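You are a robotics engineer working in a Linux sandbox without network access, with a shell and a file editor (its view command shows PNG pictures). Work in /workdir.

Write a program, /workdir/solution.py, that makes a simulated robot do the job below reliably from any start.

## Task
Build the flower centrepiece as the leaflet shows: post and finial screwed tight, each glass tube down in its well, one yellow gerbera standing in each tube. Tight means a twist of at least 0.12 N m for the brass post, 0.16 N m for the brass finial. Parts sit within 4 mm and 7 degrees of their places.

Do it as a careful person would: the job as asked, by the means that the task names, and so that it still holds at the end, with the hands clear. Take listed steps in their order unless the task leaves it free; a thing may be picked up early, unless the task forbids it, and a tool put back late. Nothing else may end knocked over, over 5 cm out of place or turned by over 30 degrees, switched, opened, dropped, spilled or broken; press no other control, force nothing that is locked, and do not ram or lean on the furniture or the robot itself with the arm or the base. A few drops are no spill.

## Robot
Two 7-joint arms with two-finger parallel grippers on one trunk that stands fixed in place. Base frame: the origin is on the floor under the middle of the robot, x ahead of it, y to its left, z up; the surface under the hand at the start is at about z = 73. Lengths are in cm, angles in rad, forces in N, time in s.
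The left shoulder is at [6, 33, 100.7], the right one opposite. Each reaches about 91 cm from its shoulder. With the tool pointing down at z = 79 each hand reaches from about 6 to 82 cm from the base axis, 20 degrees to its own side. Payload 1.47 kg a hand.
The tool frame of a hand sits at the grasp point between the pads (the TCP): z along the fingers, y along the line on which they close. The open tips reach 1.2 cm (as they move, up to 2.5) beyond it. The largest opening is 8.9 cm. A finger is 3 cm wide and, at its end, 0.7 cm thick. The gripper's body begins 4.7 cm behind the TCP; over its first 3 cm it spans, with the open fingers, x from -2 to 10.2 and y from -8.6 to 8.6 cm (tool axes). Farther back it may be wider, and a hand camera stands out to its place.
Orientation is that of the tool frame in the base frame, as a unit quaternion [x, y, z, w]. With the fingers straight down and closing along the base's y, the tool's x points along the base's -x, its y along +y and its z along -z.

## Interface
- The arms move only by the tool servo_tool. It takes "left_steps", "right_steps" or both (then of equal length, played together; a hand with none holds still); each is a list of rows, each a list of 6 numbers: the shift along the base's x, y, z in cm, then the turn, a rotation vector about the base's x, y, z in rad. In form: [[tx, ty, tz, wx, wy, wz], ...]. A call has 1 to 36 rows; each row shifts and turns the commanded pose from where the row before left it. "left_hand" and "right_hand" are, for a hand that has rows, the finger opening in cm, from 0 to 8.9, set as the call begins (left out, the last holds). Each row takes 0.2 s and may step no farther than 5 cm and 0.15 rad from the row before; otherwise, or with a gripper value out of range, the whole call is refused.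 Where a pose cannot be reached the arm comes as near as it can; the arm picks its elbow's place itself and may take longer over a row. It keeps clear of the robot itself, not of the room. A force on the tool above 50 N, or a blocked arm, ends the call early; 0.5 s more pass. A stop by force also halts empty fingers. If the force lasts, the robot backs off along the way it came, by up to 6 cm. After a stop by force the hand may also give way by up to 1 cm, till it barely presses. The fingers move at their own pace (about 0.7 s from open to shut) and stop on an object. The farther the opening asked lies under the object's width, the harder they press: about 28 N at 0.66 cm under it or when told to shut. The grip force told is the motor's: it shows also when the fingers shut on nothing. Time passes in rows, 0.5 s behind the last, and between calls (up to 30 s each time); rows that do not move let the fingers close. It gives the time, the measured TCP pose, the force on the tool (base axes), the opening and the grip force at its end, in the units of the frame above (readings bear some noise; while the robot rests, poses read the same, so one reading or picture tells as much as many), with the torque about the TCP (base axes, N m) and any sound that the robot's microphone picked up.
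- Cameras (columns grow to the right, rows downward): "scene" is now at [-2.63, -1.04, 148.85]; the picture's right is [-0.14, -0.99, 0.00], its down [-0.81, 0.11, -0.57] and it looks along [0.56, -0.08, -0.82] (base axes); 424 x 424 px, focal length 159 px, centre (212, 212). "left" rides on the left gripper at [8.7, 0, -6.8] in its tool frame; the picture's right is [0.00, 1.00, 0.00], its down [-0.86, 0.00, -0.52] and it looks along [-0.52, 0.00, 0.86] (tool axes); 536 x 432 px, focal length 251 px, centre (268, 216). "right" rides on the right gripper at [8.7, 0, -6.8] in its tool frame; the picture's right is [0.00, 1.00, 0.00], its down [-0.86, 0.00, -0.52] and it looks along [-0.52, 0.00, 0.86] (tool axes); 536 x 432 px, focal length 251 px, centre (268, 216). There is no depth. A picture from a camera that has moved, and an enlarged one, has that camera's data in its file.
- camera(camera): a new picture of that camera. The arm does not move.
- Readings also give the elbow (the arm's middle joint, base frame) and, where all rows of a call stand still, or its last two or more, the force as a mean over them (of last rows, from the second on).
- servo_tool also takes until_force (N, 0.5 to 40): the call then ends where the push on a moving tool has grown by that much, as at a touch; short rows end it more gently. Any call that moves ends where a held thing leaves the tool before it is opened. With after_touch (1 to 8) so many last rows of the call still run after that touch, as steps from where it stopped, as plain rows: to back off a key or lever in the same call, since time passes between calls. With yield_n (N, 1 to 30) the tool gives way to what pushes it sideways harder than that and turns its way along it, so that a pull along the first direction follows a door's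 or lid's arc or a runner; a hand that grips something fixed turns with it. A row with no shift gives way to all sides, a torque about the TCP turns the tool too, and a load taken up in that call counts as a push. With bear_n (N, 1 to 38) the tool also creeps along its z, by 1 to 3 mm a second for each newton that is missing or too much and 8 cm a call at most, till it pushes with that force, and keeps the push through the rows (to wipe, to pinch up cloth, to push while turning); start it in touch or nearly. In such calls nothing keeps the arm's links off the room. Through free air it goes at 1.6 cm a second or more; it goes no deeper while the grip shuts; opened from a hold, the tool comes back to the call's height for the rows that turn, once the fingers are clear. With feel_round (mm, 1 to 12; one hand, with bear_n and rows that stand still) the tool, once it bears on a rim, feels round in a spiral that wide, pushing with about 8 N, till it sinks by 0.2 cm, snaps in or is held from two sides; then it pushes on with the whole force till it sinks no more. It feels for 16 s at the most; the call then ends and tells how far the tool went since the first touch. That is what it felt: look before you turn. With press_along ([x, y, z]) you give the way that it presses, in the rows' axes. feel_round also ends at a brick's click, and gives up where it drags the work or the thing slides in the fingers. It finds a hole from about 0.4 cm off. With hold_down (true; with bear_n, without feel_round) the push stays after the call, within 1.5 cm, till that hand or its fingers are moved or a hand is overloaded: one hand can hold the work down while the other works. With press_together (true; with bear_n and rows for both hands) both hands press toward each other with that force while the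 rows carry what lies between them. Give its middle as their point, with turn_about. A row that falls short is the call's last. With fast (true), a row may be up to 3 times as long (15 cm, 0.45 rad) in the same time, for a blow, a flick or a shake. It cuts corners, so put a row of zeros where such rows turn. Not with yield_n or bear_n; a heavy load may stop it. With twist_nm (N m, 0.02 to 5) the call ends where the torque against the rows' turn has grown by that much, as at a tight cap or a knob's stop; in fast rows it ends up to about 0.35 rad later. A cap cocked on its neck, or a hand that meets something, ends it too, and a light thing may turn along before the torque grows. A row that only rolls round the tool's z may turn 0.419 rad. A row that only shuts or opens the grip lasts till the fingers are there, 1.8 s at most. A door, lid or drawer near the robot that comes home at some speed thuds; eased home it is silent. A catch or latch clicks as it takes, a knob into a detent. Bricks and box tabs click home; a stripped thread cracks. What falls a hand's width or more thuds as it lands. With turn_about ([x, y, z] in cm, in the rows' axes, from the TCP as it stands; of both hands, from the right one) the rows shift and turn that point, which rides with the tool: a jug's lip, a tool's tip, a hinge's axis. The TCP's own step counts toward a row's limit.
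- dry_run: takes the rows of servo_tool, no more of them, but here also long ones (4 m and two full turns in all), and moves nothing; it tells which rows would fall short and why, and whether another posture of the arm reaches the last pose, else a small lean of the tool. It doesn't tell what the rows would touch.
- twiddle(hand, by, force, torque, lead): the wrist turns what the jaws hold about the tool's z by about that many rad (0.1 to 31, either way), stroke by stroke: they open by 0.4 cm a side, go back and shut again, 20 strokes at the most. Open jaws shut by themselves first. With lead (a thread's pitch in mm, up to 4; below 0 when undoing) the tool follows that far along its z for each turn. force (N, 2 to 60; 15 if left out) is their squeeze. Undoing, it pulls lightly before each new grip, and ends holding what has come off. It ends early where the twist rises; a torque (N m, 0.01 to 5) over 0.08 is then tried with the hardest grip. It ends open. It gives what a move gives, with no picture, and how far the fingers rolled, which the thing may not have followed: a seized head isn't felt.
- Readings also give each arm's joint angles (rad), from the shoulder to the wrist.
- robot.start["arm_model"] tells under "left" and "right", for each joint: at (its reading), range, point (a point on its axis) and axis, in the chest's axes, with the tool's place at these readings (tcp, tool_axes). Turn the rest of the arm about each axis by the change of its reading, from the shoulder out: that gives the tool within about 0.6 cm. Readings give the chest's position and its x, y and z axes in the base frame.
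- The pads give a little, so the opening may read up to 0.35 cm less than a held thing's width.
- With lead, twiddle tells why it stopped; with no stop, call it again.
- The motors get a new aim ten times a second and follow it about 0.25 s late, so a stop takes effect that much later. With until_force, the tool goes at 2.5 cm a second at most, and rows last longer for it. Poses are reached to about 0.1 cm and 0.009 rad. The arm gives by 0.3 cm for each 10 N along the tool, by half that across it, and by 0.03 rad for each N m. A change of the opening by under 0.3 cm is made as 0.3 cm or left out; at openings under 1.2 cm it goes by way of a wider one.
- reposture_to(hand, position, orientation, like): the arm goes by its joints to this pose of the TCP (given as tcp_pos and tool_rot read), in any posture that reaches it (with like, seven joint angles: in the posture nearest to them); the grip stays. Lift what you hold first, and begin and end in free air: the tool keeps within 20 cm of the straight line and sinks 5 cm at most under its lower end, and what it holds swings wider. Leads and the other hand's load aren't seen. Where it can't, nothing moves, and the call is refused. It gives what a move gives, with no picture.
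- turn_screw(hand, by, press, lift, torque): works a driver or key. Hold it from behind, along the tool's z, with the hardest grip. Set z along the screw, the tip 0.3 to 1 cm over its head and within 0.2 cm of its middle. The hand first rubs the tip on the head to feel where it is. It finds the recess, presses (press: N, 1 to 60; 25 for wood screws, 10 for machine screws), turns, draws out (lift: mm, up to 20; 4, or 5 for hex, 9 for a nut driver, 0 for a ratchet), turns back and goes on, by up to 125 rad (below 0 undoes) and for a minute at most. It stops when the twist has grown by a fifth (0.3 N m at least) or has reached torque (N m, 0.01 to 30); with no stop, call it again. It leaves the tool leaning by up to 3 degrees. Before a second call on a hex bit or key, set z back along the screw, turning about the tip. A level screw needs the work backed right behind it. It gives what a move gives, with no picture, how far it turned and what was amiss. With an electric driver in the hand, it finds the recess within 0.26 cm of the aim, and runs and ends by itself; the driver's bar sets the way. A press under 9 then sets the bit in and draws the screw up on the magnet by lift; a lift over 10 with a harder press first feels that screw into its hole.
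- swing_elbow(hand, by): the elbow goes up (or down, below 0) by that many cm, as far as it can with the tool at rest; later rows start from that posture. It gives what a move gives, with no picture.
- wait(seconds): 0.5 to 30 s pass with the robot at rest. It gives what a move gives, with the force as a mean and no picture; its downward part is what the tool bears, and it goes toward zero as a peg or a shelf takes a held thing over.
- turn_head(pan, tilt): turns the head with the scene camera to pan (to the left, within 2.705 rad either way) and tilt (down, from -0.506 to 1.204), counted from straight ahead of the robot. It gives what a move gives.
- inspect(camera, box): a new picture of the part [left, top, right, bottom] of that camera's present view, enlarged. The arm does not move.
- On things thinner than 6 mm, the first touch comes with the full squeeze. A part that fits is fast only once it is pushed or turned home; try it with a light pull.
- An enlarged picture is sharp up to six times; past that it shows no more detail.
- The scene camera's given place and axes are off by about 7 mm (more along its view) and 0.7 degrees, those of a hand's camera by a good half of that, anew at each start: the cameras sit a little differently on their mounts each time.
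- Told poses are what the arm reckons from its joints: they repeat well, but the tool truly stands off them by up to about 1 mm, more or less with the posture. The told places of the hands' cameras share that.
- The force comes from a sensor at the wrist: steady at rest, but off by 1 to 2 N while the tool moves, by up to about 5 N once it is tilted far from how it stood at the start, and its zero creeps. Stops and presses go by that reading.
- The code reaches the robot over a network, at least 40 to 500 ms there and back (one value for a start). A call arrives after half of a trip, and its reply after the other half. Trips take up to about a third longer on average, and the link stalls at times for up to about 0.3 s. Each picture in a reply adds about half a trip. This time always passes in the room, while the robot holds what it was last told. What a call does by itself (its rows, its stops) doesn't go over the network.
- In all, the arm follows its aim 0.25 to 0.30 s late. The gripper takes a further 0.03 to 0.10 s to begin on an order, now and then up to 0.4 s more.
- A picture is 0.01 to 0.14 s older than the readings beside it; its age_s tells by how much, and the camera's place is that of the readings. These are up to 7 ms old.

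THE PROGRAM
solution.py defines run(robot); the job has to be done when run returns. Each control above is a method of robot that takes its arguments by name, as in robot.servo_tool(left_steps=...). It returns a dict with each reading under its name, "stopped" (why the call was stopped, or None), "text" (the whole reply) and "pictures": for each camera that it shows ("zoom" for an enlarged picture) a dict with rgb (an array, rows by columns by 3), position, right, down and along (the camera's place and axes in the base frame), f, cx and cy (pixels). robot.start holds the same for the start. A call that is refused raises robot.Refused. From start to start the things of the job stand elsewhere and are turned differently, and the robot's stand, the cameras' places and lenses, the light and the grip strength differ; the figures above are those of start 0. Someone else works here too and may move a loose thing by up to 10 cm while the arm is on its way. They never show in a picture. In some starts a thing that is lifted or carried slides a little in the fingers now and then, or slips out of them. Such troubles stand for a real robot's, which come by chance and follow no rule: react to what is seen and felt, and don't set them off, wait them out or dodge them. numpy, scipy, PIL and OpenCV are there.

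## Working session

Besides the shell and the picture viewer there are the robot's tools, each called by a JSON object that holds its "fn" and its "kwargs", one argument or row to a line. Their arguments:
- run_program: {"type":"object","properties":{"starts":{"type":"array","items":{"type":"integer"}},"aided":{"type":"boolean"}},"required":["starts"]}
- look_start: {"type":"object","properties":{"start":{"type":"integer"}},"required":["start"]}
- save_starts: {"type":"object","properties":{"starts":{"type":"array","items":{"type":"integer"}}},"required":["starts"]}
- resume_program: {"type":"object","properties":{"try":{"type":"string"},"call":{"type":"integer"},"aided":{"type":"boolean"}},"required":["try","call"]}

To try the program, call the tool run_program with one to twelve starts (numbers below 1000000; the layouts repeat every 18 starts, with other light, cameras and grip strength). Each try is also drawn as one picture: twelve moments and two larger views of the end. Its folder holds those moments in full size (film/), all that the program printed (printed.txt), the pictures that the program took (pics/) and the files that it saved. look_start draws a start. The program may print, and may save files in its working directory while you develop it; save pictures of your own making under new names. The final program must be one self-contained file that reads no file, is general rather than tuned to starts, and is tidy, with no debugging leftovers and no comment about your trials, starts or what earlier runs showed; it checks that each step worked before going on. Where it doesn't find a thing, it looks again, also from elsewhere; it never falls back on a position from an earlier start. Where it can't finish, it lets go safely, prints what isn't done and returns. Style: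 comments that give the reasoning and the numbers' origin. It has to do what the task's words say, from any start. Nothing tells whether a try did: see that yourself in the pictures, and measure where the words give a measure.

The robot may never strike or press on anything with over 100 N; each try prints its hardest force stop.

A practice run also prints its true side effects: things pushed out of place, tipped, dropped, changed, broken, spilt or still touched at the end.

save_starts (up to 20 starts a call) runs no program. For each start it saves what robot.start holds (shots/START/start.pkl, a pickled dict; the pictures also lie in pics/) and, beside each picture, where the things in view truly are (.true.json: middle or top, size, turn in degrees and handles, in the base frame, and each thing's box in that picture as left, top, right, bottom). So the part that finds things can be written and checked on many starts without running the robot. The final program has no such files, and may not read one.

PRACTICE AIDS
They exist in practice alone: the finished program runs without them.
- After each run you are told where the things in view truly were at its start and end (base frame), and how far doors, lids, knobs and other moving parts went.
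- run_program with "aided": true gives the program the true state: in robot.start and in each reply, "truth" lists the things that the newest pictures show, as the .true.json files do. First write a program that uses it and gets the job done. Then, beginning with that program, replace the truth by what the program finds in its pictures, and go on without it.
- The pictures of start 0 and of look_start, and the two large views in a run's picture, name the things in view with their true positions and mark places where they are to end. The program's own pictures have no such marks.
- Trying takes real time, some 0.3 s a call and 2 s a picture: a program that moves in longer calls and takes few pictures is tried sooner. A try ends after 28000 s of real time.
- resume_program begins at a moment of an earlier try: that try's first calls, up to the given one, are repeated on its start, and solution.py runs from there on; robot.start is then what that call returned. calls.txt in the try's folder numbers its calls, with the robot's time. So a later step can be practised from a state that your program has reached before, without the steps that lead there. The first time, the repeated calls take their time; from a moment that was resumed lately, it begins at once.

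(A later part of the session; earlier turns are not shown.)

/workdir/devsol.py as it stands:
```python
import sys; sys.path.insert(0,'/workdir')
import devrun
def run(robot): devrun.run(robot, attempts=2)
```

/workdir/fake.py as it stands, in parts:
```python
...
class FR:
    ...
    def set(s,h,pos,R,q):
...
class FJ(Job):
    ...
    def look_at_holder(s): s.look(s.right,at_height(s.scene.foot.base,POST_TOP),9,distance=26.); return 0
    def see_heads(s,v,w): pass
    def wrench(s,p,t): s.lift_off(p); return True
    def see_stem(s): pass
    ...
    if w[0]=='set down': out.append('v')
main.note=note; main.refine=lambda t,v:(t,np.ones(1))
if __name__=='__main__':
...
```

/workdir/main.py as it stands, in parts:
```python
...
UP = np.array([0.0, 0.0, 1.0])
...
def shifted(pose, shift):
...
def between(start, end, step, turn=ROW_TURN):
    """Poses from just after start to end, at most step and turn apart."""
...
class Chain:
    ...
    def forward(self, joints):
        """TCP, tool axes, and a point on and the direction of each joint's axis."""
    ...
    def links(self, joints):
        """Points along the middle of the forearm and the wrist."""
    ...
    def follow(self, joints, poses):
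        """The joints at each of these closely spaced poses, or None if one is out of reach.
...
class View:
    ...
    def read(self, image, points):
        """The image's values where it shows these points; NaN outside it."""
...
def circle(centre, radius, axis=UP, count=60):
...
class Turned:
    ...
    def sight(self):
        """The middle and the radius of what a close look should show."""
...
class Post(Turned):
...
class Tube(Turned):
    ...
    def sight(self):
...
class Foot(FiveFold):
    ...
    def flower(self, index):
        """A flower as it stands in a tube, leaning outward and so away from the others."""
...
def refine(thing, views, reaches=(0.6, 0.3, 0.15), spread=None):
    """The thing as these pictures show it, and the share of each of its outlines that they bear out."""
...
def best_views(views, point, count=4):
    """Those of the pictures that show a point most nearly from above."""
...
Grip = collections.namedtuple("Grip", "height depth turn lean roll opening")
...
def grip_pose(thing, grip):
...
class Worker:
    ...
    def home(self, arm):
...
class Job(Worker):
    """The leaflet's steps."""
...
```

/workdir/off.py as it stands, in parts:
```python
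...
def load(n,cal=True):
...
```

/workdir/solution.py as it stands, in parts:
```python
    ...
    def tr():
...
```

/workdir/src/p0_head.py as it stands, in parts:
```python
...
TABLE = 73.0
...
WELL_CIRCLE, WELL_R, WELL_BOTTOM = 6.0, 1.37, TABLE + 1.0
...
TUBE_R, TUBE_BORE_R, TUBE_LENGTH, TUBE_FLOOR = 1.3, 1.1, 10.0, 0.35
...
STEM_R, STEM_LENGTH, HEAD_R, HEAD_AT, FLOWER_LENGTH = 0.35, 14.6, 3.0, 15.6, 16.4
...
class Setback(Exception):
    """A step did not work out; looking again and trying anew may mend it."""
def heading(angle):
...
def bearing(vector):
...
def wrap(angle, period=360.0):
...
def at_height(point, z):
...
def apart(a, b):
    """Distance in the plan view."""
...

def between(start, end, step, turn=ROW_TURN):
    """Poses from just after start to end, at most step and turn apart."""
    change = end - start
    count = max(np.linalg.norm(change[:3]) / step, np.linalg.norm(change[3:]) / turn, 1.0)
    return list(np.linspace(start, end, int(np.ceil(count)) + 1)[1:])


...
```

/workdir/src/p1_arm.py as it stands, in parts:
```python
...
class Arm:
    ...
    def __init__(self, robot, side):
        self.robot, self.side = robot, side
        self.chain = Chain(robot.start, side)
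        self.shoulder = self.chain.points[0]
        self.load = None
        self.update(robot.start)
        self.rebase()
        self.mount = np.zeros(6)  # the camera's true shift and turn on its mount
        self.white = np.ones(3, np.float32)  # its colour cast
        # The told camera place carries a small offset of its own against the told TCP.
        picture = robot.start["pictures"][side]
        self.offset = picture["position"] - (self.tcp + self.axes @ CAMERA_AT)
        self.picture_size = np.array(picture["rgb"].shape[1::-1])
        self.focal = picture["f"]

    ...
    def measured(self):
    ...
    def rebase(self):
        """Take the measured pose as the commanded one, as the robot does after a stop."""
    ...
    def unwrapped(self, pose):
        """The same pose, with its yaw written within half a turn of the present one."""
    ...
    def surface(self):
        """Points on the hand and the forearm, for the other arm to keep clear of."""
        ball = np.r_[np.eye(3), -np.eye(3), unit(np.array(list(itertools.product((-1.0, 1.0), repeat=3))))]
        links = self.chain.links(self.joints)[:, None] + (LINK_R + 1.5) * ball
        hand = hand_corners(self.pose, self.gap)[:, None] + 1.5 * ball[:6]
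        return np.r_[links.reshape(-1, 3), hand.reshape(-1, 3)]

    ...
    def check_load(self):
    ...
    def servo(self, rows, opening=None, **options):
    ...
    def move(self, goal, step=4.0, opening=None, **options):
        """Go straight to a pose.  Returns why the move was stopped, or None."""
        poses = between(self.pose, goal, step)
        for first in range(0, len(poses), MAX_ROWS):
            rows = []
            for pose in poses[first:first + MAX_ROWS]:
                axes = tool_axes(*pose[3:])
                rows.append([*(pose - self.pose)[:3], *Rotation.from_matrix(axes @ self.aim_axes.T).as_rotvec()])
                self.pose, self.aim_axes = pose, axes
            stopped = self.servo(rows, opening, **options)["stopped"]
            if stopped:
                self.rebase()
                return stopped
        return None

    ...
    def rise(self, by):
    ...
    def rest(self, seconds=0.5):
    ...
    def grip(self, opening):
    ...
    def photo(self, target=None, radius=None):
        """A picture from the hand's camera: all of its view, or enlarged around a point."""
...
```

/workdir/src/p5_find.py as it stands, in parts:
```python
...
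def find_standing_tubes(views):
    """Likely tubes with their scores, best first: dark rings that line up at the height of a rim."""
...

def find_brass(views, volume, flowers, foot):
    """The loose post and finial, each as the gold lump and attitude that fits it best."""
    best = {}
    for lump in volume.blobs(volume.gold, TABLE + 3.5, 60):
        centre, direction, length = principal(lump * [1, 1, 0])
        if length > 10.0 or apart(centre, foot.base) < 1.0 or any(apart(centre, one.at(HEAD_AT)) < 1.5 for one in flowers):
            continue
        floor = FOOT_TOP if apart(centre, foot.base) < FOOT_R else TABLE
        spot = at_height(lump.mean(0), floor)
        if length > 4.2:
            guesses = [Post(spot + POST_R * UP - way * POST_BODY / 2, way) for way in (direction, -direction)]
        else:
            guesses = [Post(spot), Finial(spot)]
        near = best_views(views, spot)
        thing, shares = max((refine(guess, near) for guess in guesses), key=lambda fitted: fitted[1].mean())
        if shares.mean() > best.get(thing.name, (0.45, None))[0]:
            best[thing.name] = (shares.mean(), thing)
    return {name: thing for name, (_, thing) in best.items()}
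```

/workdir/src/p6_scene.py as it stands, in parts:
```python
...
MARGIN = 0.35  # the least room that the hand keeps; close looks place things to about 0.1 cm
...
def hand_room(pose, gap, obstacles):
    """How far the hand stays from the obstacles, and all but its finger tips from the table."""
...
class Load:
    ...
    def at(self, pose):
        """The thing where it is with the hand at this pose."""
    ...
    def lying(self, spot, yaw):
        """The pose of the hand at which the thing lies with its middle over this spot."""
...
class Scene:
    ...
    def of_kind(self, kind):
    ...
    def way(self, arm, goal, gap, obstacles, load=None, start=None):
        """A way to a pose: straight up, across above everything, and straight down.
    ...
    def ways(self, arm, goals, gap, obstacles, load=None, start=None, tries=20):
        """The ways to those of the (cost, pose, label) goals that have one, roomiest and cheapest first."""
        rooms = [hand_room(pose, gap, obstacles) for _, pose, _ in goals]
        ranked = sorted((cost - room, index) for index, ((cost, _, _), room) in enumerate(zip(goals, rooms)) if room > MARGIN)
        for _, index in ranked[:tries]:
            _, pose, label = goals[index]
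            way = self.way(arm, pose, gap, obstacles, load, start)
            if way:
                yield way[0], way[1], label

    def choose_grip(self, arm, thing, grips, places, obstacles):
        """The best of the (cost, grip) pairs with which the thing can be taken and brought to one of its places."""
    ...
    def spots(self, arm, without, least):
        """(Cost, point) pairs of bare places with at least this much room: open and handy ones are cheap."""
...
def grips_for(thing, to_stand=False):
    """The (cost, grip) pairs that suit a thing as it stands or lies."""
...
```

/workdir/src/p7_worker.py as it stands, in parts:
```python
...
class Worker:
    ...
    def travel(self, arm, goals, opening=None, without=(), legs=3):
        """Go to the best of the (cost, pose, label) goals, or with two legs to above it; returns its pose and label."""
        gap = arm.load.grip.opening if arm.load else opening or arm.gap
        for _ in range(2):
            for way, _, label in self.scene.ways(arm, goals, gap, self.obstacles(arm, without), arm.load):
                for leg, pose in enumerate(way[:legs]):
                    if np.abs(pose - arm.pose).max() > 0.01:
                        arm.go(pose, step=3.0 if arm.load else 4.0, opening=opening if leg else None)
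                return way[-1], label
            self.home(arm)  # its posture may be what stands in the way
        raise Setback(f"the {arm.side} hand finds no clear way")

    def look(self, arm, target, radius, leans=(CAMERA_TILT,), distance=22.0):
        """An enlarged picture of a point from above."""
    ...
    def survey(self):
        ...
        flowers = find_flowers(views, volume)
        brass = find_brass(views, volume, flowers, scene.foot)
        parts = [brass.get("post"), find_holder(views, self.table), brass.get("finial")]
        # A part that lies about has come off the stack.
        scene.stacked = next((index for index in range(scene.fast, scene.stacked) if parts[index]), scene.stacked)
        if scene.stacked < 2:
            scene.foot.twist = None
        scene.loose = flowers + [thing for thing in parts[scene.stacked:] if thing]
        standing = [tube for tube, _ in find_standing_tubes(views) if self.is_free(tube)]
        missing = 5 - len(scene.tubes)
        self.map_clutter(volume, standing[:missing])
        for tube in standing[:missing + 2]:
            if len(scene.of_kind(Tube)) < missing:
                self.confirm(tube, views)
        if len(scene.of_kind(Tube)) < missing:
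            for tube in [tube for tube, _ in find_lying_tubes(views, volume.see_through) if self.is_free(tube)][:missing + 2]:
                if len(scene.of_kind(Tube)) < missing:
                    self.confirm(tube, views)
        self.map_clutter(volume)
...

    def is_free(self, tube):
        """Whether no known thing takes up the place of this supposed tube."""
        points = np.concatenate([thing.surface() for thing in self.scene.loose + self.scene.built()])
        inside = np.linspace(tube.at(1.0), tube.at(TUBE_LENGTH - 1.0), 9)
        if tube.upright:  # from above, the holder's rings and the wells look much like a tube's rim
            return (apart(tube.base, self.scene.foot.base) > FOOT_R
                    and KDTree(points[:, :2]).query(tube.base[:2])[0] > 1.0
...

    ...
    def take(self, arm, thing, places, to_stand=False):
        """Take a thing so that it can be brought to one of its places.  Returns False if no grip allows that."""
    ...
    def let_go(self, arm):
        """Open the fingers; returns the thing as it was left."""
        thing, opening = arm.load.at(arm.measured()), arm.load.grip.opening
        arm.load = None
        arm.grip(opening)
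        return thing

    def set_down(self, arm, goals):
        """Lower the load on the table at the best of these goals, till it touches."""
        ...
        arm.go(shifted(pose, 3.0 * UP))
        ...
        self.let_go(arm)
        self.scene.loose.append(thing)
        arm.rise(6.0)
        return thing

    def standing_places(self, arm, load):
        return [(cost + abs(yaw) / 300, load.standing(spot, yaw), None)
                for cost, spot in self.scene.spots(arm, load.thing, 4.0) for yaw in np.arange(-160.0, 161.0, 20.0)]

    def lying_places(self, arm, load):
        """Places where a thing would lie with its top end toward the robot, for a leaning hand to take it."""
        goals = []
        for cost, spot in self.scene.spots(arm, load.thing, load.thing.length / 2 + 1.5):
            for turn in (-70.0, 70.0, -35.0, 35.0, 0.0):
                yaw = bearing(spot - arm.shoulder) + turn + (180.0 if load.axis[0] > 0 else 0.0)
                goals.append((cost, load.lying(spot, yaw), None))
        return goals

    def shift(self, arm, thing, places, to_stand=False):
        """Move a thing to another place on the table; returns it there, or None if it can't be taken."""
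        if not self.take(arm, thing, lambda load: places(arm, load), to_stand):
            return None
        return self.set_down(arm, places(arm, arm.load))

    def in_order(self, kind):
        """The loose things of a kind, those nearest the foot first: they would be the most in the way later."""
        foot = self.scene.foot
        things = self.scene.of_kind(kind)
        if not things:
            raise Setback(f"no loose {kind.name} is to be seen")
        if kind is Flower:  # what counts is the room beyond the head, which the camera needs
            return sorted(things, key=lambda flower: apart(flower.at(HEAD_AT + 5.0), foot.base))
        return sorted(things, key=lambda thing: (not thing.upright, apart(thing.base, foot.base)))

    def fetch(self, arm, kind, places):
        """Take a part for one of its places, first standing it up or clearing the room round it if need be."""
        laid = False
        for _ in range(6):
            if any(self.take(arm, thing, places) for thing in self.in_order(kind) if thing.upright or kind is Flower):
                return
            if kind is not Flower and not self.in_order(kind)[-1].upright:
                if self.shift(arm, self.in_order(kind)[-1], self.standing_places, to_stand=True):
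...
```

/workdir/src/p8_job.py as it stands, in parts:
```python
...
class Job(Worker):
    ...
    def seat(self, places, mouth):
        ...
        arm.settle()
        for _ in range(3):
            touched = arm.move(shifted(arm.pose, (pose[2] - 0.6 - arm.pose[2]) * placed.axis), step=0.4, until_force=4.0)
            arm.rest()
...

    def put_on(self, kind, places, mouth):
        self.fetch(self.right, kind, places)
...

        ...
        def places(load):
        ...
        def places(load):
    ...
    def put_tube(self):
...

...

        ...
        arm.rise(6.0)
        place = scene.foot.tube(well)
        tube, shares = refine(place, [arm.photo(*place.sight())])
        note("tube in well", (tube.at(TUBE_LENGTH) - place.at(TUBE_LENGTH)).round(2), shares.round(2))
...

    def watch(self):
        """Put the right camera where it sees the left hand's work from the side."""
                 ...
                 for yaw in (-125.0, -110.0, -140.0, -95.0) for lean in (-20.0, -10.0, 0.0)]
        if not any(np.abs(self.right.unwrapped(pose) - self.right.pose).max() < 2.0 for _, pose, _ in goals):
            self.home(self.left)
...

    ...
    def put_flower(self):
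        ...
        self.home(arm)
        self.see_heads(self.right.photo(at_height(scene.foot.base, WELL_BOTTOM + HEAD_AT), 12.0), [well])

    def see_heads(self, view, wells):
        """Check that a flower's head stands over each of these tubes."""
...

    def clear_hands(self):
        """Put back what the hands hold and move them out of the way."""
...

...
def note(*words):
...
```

{"fn": "resume_program", "kwargs": {
  "try": "021_start22",
  "call": 297,
  "aided": true
}}

```text
start 22: the program ran to its end; ended at 734 s after 36 calls; force stops 0; side effects: posy finial is still touched; picture: runs/023_start22/film.png
truly, at the start (base frame, cm): marble foot middle [48.4, -12.7, 74.5], turned -7.0 degrees; five-ring tube holder middle [53.0, -47.0, 73.8], turned 177.0 degrees; glass flower tube middle [34.5, -41.2, 78.0], turned 87.0 degrees; glass flower tube middle [35.3, -5.3, 78.0], turned -81.0 degrees; glass flower tube middle [33.9, -19.8, 78.0], turned -137.0 degrees; glass flower tube middle [69.9, -46.3, 78.0], turned 21.0 degrees; glass flower tube middle [61.3, -8.3, 78.0], turned 72.0 degrees; yellow silk gerbera middle [34.4, 10.0, 75.9], turned -70.0 degrees; yellow silk gerbera middle [39.4, 16.4, 75.9], turned 110.0 degrees; yellow silk gerbera middle [45.3, 10.9, 75.9], turned -70.0 degrees; yellow silk gerbera middle [50.4, 17.2, 75.9], turned 110.0 degrees; yellow silk gerbera middle [56.3, 11.7, 75.9], turned -70.0 degrees; brass post middle [42.0, -43.6, 74.1], turned 98.0 degrees; brass finial middle [35.9, -34.7, 74.4], turned 145.0 degrees; wooden flower rest middle [45.1, 13.8, 74.6], turned -86.0 degrees; wooden tube stand middle [49.0, -27.8, 73.8], turned -90.0 degrees
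truly, at the end (base frame, cm): marble foot middle [48.3, -12.7, 74.5], turned -7.0 degrees; five-ring tube holder middle [47.9, -12.9, 81.1], turned -152.0 degrees; glass flower tube middle [34.5, -41.2, 78.0], turned 87.0 degrees; glass flower tube middle [35.3, -5.3, 78.0], turned -81.0 degrees; glass flower tube middle [33.9, -19.8, 78.0], turned -137.0 degrees; glass flower tube middle [61.3, -8.3, 78.0], turned 72.0 degrees; yellow silk gerbera middle [34.4, 10.0, 75.9], turned -70.0 degrees; yellow silk gerbera middle [39.4, 16.4, 75.9], turned 110.0 degrees; yellow silk gerbera middle [45.3, 10.9, 75.9], turned -70.0 degrees; yellow silk gerbera middle [50.4, 17.2, 75.9], turned 110.0 degrees; yellow silk gerbera middle [56.3, 11.7, 75.9], turned -70.0 degrees; brass post middle [48.3, -12.7, 78.9], turned 12.0 degrees; brass finial middle [48.3, -12.7, 83.3], turned 48.0 degrees; wooden tube stand middle [49.0, -27.8, 73.8], turned -90.0 degrees; wooden flower rest middle [45.1, 13.8, 74.6], turned -86.0 degrees; centrepiece leaflet middle [80.3, -19.9, 86.3], turned -99.0 degrees
[('foot', -7.0), ('post', 12.0), ('nial', 83.0)]
60 0.25 the twist at the wrist rose to the torque asked for 0.175 2 None [('foot', -7.0), ('post', 14.0), ('nial', 63.0)]
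60 0.35 the twist at the wrist rose to the torque asked for 0.017 2 None [('foot', -7.0), ('post', 12.0), ('nial', 53.0)]
60 0.35 the twist at the wrist rose to the torque asked for 0.017 2 None [('foot', -7.0), ('post', 12.0), ('nial', 53.0)]
60 0.45 None 0.995 1 None [('foot', -7.0), ('post', 12.0)]
shut [-0.05, -0.01, -0.01] 26.5 2.89
[[0.33, 0.35, 0.31, 0.28, 0.27, 0.27, 0.24, 0.21, 0.18, 0.18, 0.12, 0.12, 0.12, 0.05, 0.14, 0.21, 0.29, 0.33, 0.39, 0.28, 0.29, 0.26, 0.26, 0.21], [2.93, 2.93, 2.93, 2.96, 2.96, 2.96, 2.96, 2.96, 2.96, 2.96, 2.96, 2.96, 2.93, 2.93, 2.89, 2.89, 2.89, 2.93, 2.93, 2.96, 2.96, 2.96, 2.96, 2.96], [26.3, 27.1, 26.8, 26.6, 26.5, 27.4, 26.8, 26.6, 27.2, 26.9, 26.1, 26.5, 27.0, 27.4, 27.4, 27.0, 26.9, 26.6, 26.4, 26.8, 27.0, 27.4, 27.1, 26.9]] [('foot', -7.0), ('post', 12.0)]
```

```bash
cd /workdir && cp devsol.py solution.py && cat > t9.py <<'E'
from fake import *
r=FR(); j=Job(r); j.home(j.left); j.home(j.right)
L,Rr=j.left,j.right
print('left pts\n',L.chain.forward(L.joints)[2]); print(L.chain.links(L.joints))
th=Post([36.47,18.99,74.1],[-.99,.13,0]); pose=grip_pose(th,Grip(3.,2.85,180.,45.,0.,4.2))
for dz in (12,6,3,0):
    p=shifted(pose,dz*UP); tr=Rr.chain.follow(Rr.joints,between(Rr.pose,shifted(pose,12*UP),2.5,4)+between(shifted(pose,12*UP),p,1))
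    q=tr[-1]; P=Rr.chain.forward(q)[2]; lk=Rr.chain.links(q)
    LP=L.chain.forward(L.joints)[2]
    segs=np.concatenate([np.linspace(LP[i],LP[i+1],10) for i in range(6)])
    mine=np.concatenate([np.linspace(P[i],P[i+1],10) for i in range(6)]+[lk])
    d=np.linalg.norm(mine[:,None]-segs[None],axis=2); i,k=np.unravel_index(d.argmin(),d.shape)
    print(dz,p,d.min(),mine[i],segs[k]); 
print(P)
E
python3 t9.py
```

```text
left pts
 [[  5.977  32.992 100.7  ]
 [  5.977  32.992 100.7  ]
 [ -6.745  32.493 127.085]
 [ -2.086  33.3   129.356]
 [ 32.482  38.552 132.684]
 [ 32.482  38.552 132.684]
 [ 40.005  39.603 122.98 ]]
[[ 32.482  38.552 132.684]
 [ 27.57   37.862 133.319]
 [ 22.659  37.173 133.954]
 [ 17.748  36.484 134.588]
 [ 12.836  35.795 135.223]
 [  7.925  35.105 135.858]
 [  3.013  34.416 136.493]
 [ 40.005  39.603 126.98 ]
 [ 40.005  39.603 131.98 ]]
12 [31.497 19.643 88.115 -7.481 45.     0.   ] 14.803114025416846 [ 14.686  21.85  105.073] [  5.977  32.992 100.7  ]
6 [31.497 19.643 82.115 -7.481 45.     0.   ] 14.248270447375708 [14.692 21.839 99.069] [  5.977  32.992 100.7  ]
3 [31.497 19.643 79.115 -7.481 45.     0.   ] 14.89315556104083 [14.692 21.839 96.069] [  5.977  32.992 100.7  ]
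0 [31.497 19.643 76.115 -7.481 45.     0.   ] 16.081161574554443 [14.692 21.838 93.068] [  5.977  32.992 100.7  ]
[[  6.003 -33.008 100.7  ]
 [  6.003 -33.008 100.7  ]
 [ -8.562 -12.    115.026]
 [ -5.84   -8.337 112.419]
 [ 13.501  14.345  93.854]
 [ 13.501  14.345  93.854]
 [ 21.     21.009  86.703]]
```

```bash
cd /workdir && python3 - <<'E'
def sub(f,a,b,n=1):
    s=open(f).read(); assert a in s,(f,a); open(f,'w').write(s.replace(a,b,n))
A='src/p1_arm.py'
sub(A,'''        """Points on the hand and the forearm, for the other arm to keep clear of."""''','''        """Points on the hand, the forearm and the column under the shoulder, for the other arm to keep clear of."""''')
sub(A,'''        return np.r_[links.reshape(-1, 3), hand.reshape(-1, 3)]''','''        column = self.shoulder + np.arange(-24.0, 9.0, 4.0)[:, None, None] * UP + 12.0 * heading(np.arange(0, 360, 20))
        return np.concatenate([points.reshape(-1, 3) for points in (links, hand, column)])''')
sub(A,'''        if stopped:
            raise Setback(f"the {self.side} hand was stopped: {stopped}")
''','''        if self.load:
            self.check_load()
        if stopped or np.linalg.norm(self.pose[:3] - self.tcp) > 1.5:
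            self.give_up(stopped or "it fell short")

    def give_up(self, reason):
        """Note that the hand's goal could not be reached, so that the next attempt prefers another."""
        self.rebase()
        self.shunned.append(self.goal)
        raise Setback(f"the {self.side} hand did not get to its goal ({reason})")
''')
sub(A,'''                self.rebase()
                raise Setback(f"the {self.side} hand did not reach its pose")
''','''                self.give_up("it fell short")
''')
sub(A,'''        self.rebase()
        self.mount =''','''        self.rebase()
        self.goal, self.shunned = self.pose, []
        self.mount =''')
S='src/p6_scene.py'
sub(S,'''        ranked = sorted((cost - room, index) for index, ((cost, _, _), room) in enumerate(zip(goals, rooms)) if room > MARGIN)
''','''        ranked = sorted((cost - rooms[index] + 3.0 * sum(alike(pose, other) for other in arm.shunned), index)
                        for index, (cost, pose, _) in enumerate(goals) if rooms[index] > MARGIN)
''')
sub('src/p0_head.py','''def between(''','''def alike(pose, other):
    return np.linalg.norm(pose[:3] - other[:3]) < 2.0 and np.abs(wrap(pose[3:] - other[3:])).max() < 8.0


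def between(''')
W='src/p7_worker.py'
sub(W,'''                for leg, pose in enumerate(way[:legs]):''','''                arm.goal = way[-1]
                for leg, pose in enumerate(way[:legs]):''')
s=open(W).read()
i=s.index('    def standing_places'); k=s.index('    def in_order')
s=s[:i]+'''    def standing_places(self, arm, load):
        return [(cost + abs(yaw) / 300, load.standing(spot, yaw), None)
                for cost, spot in self.scene.spots(arm, load.thing, 4.0) for yaw in np.arange(-160.0, 161.0, 20.0)]

    def shift(self, arm, thing, places, to_stand=False):
        """Move a thing to another place on the table; returns False if it can't be taken."""
        if not self.take(arm, thing, places, to_stand):
            return False
        self.set_down(arm, places(arm.load))
        return True

    def stand(self, arm, thing):
        """Stand a thing upright on an open spot."""
        return self.shift(arm, thing, lambda load: self.standing_places(arm, load), not thing.upright)

    def lay_open(self, arm, thing):
        """Lay a thing where a leaning hand has the room to take it and stand it up."""
        scene, obstacles = self.scene, self.obstacles(arm, [thing])

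        def can_stand(spot, way):
            laid = type(thing)(at_height(spot, TABLE + thing.radius) - thing.length / 2 * heading(way), heading(way))
            grips = [(cost, grip) for cost, grip in grips_for(laid, True)
                     if hand_room(grip_pose(laid, grip), grip.opening, obstacles) > 2 * MARGIN]
            return grips and scene.choose_grip(arm, laid, grips, lambda load: [
                (0.0, load.standing(spot, way + turn), None) for turn in np.arange(0.0, 360.0, 30.0)], obstacles)

        self.home(arm)
        choices = ((cost, spot, bearing(arm.shoulder - spot) + turn) for cost, spot in scene.spots(
            arm, thing, thing.length / 2 + 1.5) for turn in (-70.0, 70.0, -35.0, 35.0, 0.0, -110.0, 110.0))
        # A round thing rolls a little when it is let go, so the choice has to hold to either side.
        choices = list(itertools.islice((one for one in choices if can_stand(one[1], one[2] - 10.0)
                                         and can_stand(one[1], one[2] + 10.0)), 8))
        return bool(choices) and self.shift(arm, thing, lambda load: [
            (cost, load.lying(spot, way if load.axis[0] > 0 else way + 180.0), None) for cost, spot, way in choices])

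'''+s[k:]
i=s.index('        laid = False\n')
s=s[:i]+'''        for _ in range(8):
            if any(self.take(arm, thing, places) for thing in self.in_order(kind) if thing.upright or kind is Flower):
                return
            if kind is not Flower and not self.in_order(kind)[-1].upright:
                if self.stand(arm, self.in_order(kind)[-1]) or self.lay_open(arm, self.in_order(kind)[-1]):
                    continue
            middle = self.in_order(kind)[-1].middle
            near = [tube for tube in self.scene.of_kind(Tube) if tube.upright and 0.0 < apart(tube.base, middle) < 14.0]
            if not any(self.stand(arm, tube) for tube in sorted(near, key=lambda tube: apart(tube.base, middle))):
                break
        raise Setback(f"there is no room to take the {kind.name}")
'''
s=s.replace('''        self.scene.loose.append(thing)
        arm.rise(6.0)
        return thing
''','''        self.scene.loose.append(thing)
        arm.rise(6.0)
''')
s=s.replace('''        """Open the fingers; returns the thing as it was left."""
        thing, opening = arm.load.at(arm.measured()), arm.load.grip.opening
        arm.load = None
        arm.grip(opening)
        return thing
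''','''        opening, arm.load = arm.load.grip.opening, None
        arm.grip(opening)
''')
s=s.replace('''        standing = [tube for tube, _ in find_standing_tubes(views) if self.is_free(tube)]
        missing = 5 - len(scene.tubes)
''','''        if scene.fast == 3:
            self.see_wells(views)
        standing = [tube for tube, _ in find_standing_tubes(views) if self.is_free(tube)]
        missing = 5 - len(scene.tubes)
''')
s=s.replace('''    def is_free(self''','''    def see_wells(self, views):
        """Find anew which wells hold a tube and which tubes a flower."""
        scene = self.scene
        scene.flowers = {well for well in range(5) if has_flower(scene.foot.tube(well), views)}
        for well in set(range(5)) - scene.flowers:
            scene.tubes.add(well)
            self.see_tube(well, self.look(self.right, *scene.foot.tube(well).sight()))

    def see_tube(self, well, view):
        """Check that a tube is down in this well.  One that stands too high counts as loose, to be put in anew."""
        place = self.scene.foot.tube(well)
        tube, shares = refine(place, [view])
        note("tube in well", well, (tube.at(TUBE_LENGTH) - place.at(TUBE_LENGTH)).round(2), shares.round(2))
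        if shares.mean() < 0.5 or tube.base[2] > WELL_BOTTOM + 0.45:
            self.scene.tubes.remove(well)
            if shares.mean() >= 0.5:
                self.scene.loose.append(tube)

    def is_free(self''')
open(W,'w').write(s)
sub('src/p5_find.py','''def find_brass(''','''def has_flower(tube, views):
    """Whether petals spread over a tube.  Glare can bleach their redness, so only their yellowness counts."""
    head = tube.at(TUBE_FLOOR + HEAD_AT + 0.4)
    disc = np.concatenate([circle(head, radius) for radius in (1.0, 1.6, 2.2)])
    tones = np.array([view.read(view.tones(), disc) for view in best_views(views, head, 3)]).reshape(-1, 3)
    tones = tones[np.isfinite(tones[:, 0])]
    note("head", len(tones), np.mean((tones[:, 1] > 0.4) & (tones[:, 0] > -0.15)).round(2))
    return len(tones) > 0 and np.mean((tones[:, 1] > 0.4) & (tones[:, 0] > -0.15)) > 0.55


def find_brass(''')
J='src/p8_job.py'
s=open(J).read()
i=s.index('        for _ in range(3):\n            touched'); k=s.index('    def put_on')
s=s[:i]+'''        # A light touch stops at a chamfer, a steady push takes it past, and feeling round finds a missed hole.
        push = {"bear_n": 7.0, "press_along": [0.0, 0.0, -1.0]}
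        for aid in (None, push, dict(push, feel_round=3.0), push):
            if aid:
                reply = arm.servo([[0] * 6] * 5, **aid)
                arm.rebase()
                note("feel", len(aid), reply["stopped"], (arm.tcp - pose[:3]).round(2), arm.force)
            if not aid or arm.tcp[2] - pose[2] > 0.25:
                touched = arm.move(shifted(arm.pose, (pose[2] - 0.6 - arm.pose[2]) * placed.axis), 0.4, until_force=4.0)
                arm.rest()
                note("seat", bool(touched), (arm.tcp - pose[:3]).round(2), arm.force)
            arm.check_load()
            if arm.tcp[2] - pose[2] < 0.25:
                break
        if not touched or abs(arm.tcp[2] - pose[2]) > 0.3:
            raise Setback(f"the {placed.name} does not go into its place")
        self.let_go(arm)

'''+s[k:]
i=s.index('        place = scene.foot.tube(well)\n'); k=s.index('    def watch')
s=s[:i]+'''        self.see_tube(well, arm.photo(*scene.foot.tube(well).sight()))
        if well not in scene.tubes:
            raise Setback("the tube is not seen down in its well")

'''+s[k:]
i=s.index('        self.see_heads(self.right.photo'); k=s.index('    def clear_hands')
s=s[:i]+'''        if not has_flower(scene.foot.tube(well), [self.right.photo(flower.at(HEAD_AT), 6.0)]):
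            raise Setback("the flower is not seen standing in its tube")

    def last_look(self):
        foot = self.scene.foot
        self.home(self.left)
        view = self.look(self.right, at_height(foot.base, WELL_BOTTOM + HEAD_AT), 12.0, distance=26.0)
        if not all(has_flower(foot.tube(well), [view]) for well in range(5)):
            raise Setback("a tube has no flower standing in it")
        self.checked = True

'''+s[k:]
s=s.replace("np.abs(self.right.unwrapped(pose) - self.right.pose).max() < 2.0","alike(pose, self.right.pose)")
open(J,'w').write(s)
sub('fake.py',"    def see_heads(s,v,w): pass\n","")
sub('fake.py',"main.note=note;","main.note=note; main.has_flower=lambda t,v:True;")
E
python3 build.py
(timeout 560 python3 fake.py 18 19 20 21 22 23 24 25 26 > f1.txt 2>&1 &  sleep 2; timeout 560 python3 fake.py 27 28 29 30 31 32 33 34 35 > f2.txt 2>&1; wait); cat f1.txt f2.txt | grep -v "is built" | sed -E 's/(tu\(7.6,0,0,0\) )+/tu.. /g; s/fl\([^)]*\) >[-0-9]+ /F/g' | cut -c1-330
```

```text
18 po(3.0,180,45,0) v po(3.0,0,0,0) ho(1.1,0,0,0) fi(1.1,0,0,0) tu.. FFFFFt=6 calls=265
19 tu.. v po(2.8,180,0,0) v po(3.0,180,45,0) v po(3.0,0,0,0) ho(1.1,0,0,0) fi(1.1,0,0,0) tu.. tu(5.0,180,0,0) v tu(6.5,180,45,0) v tu.. FFFFFt=14 calls=341
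20 po(2.8,0,0,0) v po(3.0,180,45,0) v po(3.0,0,0,0) ho(1.1,0,0,0) fi(1.1,75,0,0) tu.. tu(7.6,-45,0,0) tu.. FFFFFt=9 calls=285
21 po(3.0,180,55,0) v po(3.0,0,0,0) ho(1.1,0,0,0) fi(1.1,0,0,0) tu.. FFFFFt=5 calls=264
22 po(4.5,180,-15,0) v po(3.0,180,45,0) v po(3.0,0,0,0) ho(1.1,0,0,0) fi(1.1,60,0,0) tu.. FFFFFt=7 calls=285
23 po(2.8,0,0,0) v po(3.0,180,45,0) v po(3.0,0,0,0) ho(1.1,0,0,0) fi(1.1,0,0,0) tu.. tu(7.9,0,10,0) tu.. FFFFFt=8 calls=285
24 po(2.2,0,-25,0) v po(3.3,0,10,0) ho(1.1,0,0,0) fi(1.1,30,0,0) tu.. FFFFFt=6 calls=265
25 po(2.8,180,0,0) v po(3.0,180,45,0) v po(3.0,0,0,0) ho(1.1,0,0,0) fi(1.1,0,0,0) tu.. FFFFFt=7 calls=284
26 tu.. v po(2.8,0,0,0) v po(3.0,180,45,0) v po(3.0,-15,0,0) ho(1.1,0,0,0) fi(1.1,-15,0,0) tu.. FFFFFt=11 calls=307
27 po(3.5,180,15,0) v po(2.2,180,45,0) v po(3.0,0,0,0) ho(1.1,0,0,0) fi(1.1,0,0,0) tu.. FFFFFt=8 calls=285
28 po(2.8,0,0,0) v po(3.0,180,45,0) v po(3.0,0,0,0) ho(1.1,0,0,0) fi(1.1,-60,0,0) tu.. tu(4.3,0,15,0) v tu(6.5,180,45,0) v tu.. FFFFFt=10 calls=321
29 po(3.0,0,-35,0) v po(3.5,0,20,0) ho(1.2,0,6,0) fi(1.1,0,0,0) tu.. tu(8.2,0,20,0) tu.. FFFFFt=12 calls=265
30 po(2.0,180,-15,0) v po(3.0,180,45,0) v po(3.0,0,0,0) ho(1.1,0,0,0) fi(1.1,0,0,0) tu.. tu(7.6,-45,0,0) tu(7.6,60,0,0) tu.. FFFFFt=10 calls=284
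31 po(3.0,180,55,0) v po(3.0,0,0,0) ho(1.1,0,0,0) fi(1.1,-60,0,0) tu.. FFFFFt=5 calls=263
32 po(2.8,0,0,0) v po(3.0,180,45,0) v po(3.0,0,0,0) ho(1.1,0,0,0) fi(1.1,75,0,0) tu(7.9,30,10,0) tu(8.2,30,20,0) tu.. FFFFFt=10 calls=284
33 po(3.0,0,-25,0) v po(3.0,0,0,0) ho(1.1,0,0,0) fi(1.1,0,0,0) tu.. FFFFFt=5 calls=264
Setback: no loose flower is to be seen.
34 po(3.0,0,-35,0) v po(3.0,0,0,0) ho(1.1,0,0,0) fi(1.1,0,0,0) tu.. FFFFt=4 calls=243
35 po(3.0,0,-25,0) v po(3.0,-15,0,0) ho(1.1,0,0,0) fi(1.1,-15,0,0) tu.. tu(7.9,0,10,0) tu.. FFFFFt=6 calls=265
```

```bash
cd /workdir && sed -i 's/attempts=2/attempts=3/' solution.py && cp solution.py devsol.py && cat > sm.sh <<'E'
#!/bin/bash
# usage: sm.sh RUNPREFIX : one summary per try
for d in /workdir/runs/$1*/; do echo "== $d $(tail -n1 $d/printed.txt)"; grep -E "PRINT|^END|Error|out of reach" $d/log.txt | sed -E 's/stopped in row [0-9]+ //; s/; the commanded pose.*//; s/ y-?[0-9]+ t/ t/3g; s/ger r[0-9.]+ z82.[56] t/g/g; s/tub r(5.9|6.0|6.1) z79.0 t[01];/T/g' | cut -c1-${W:-220}; done
E
chmod +x sm.sh
```

```text
(no output)
```

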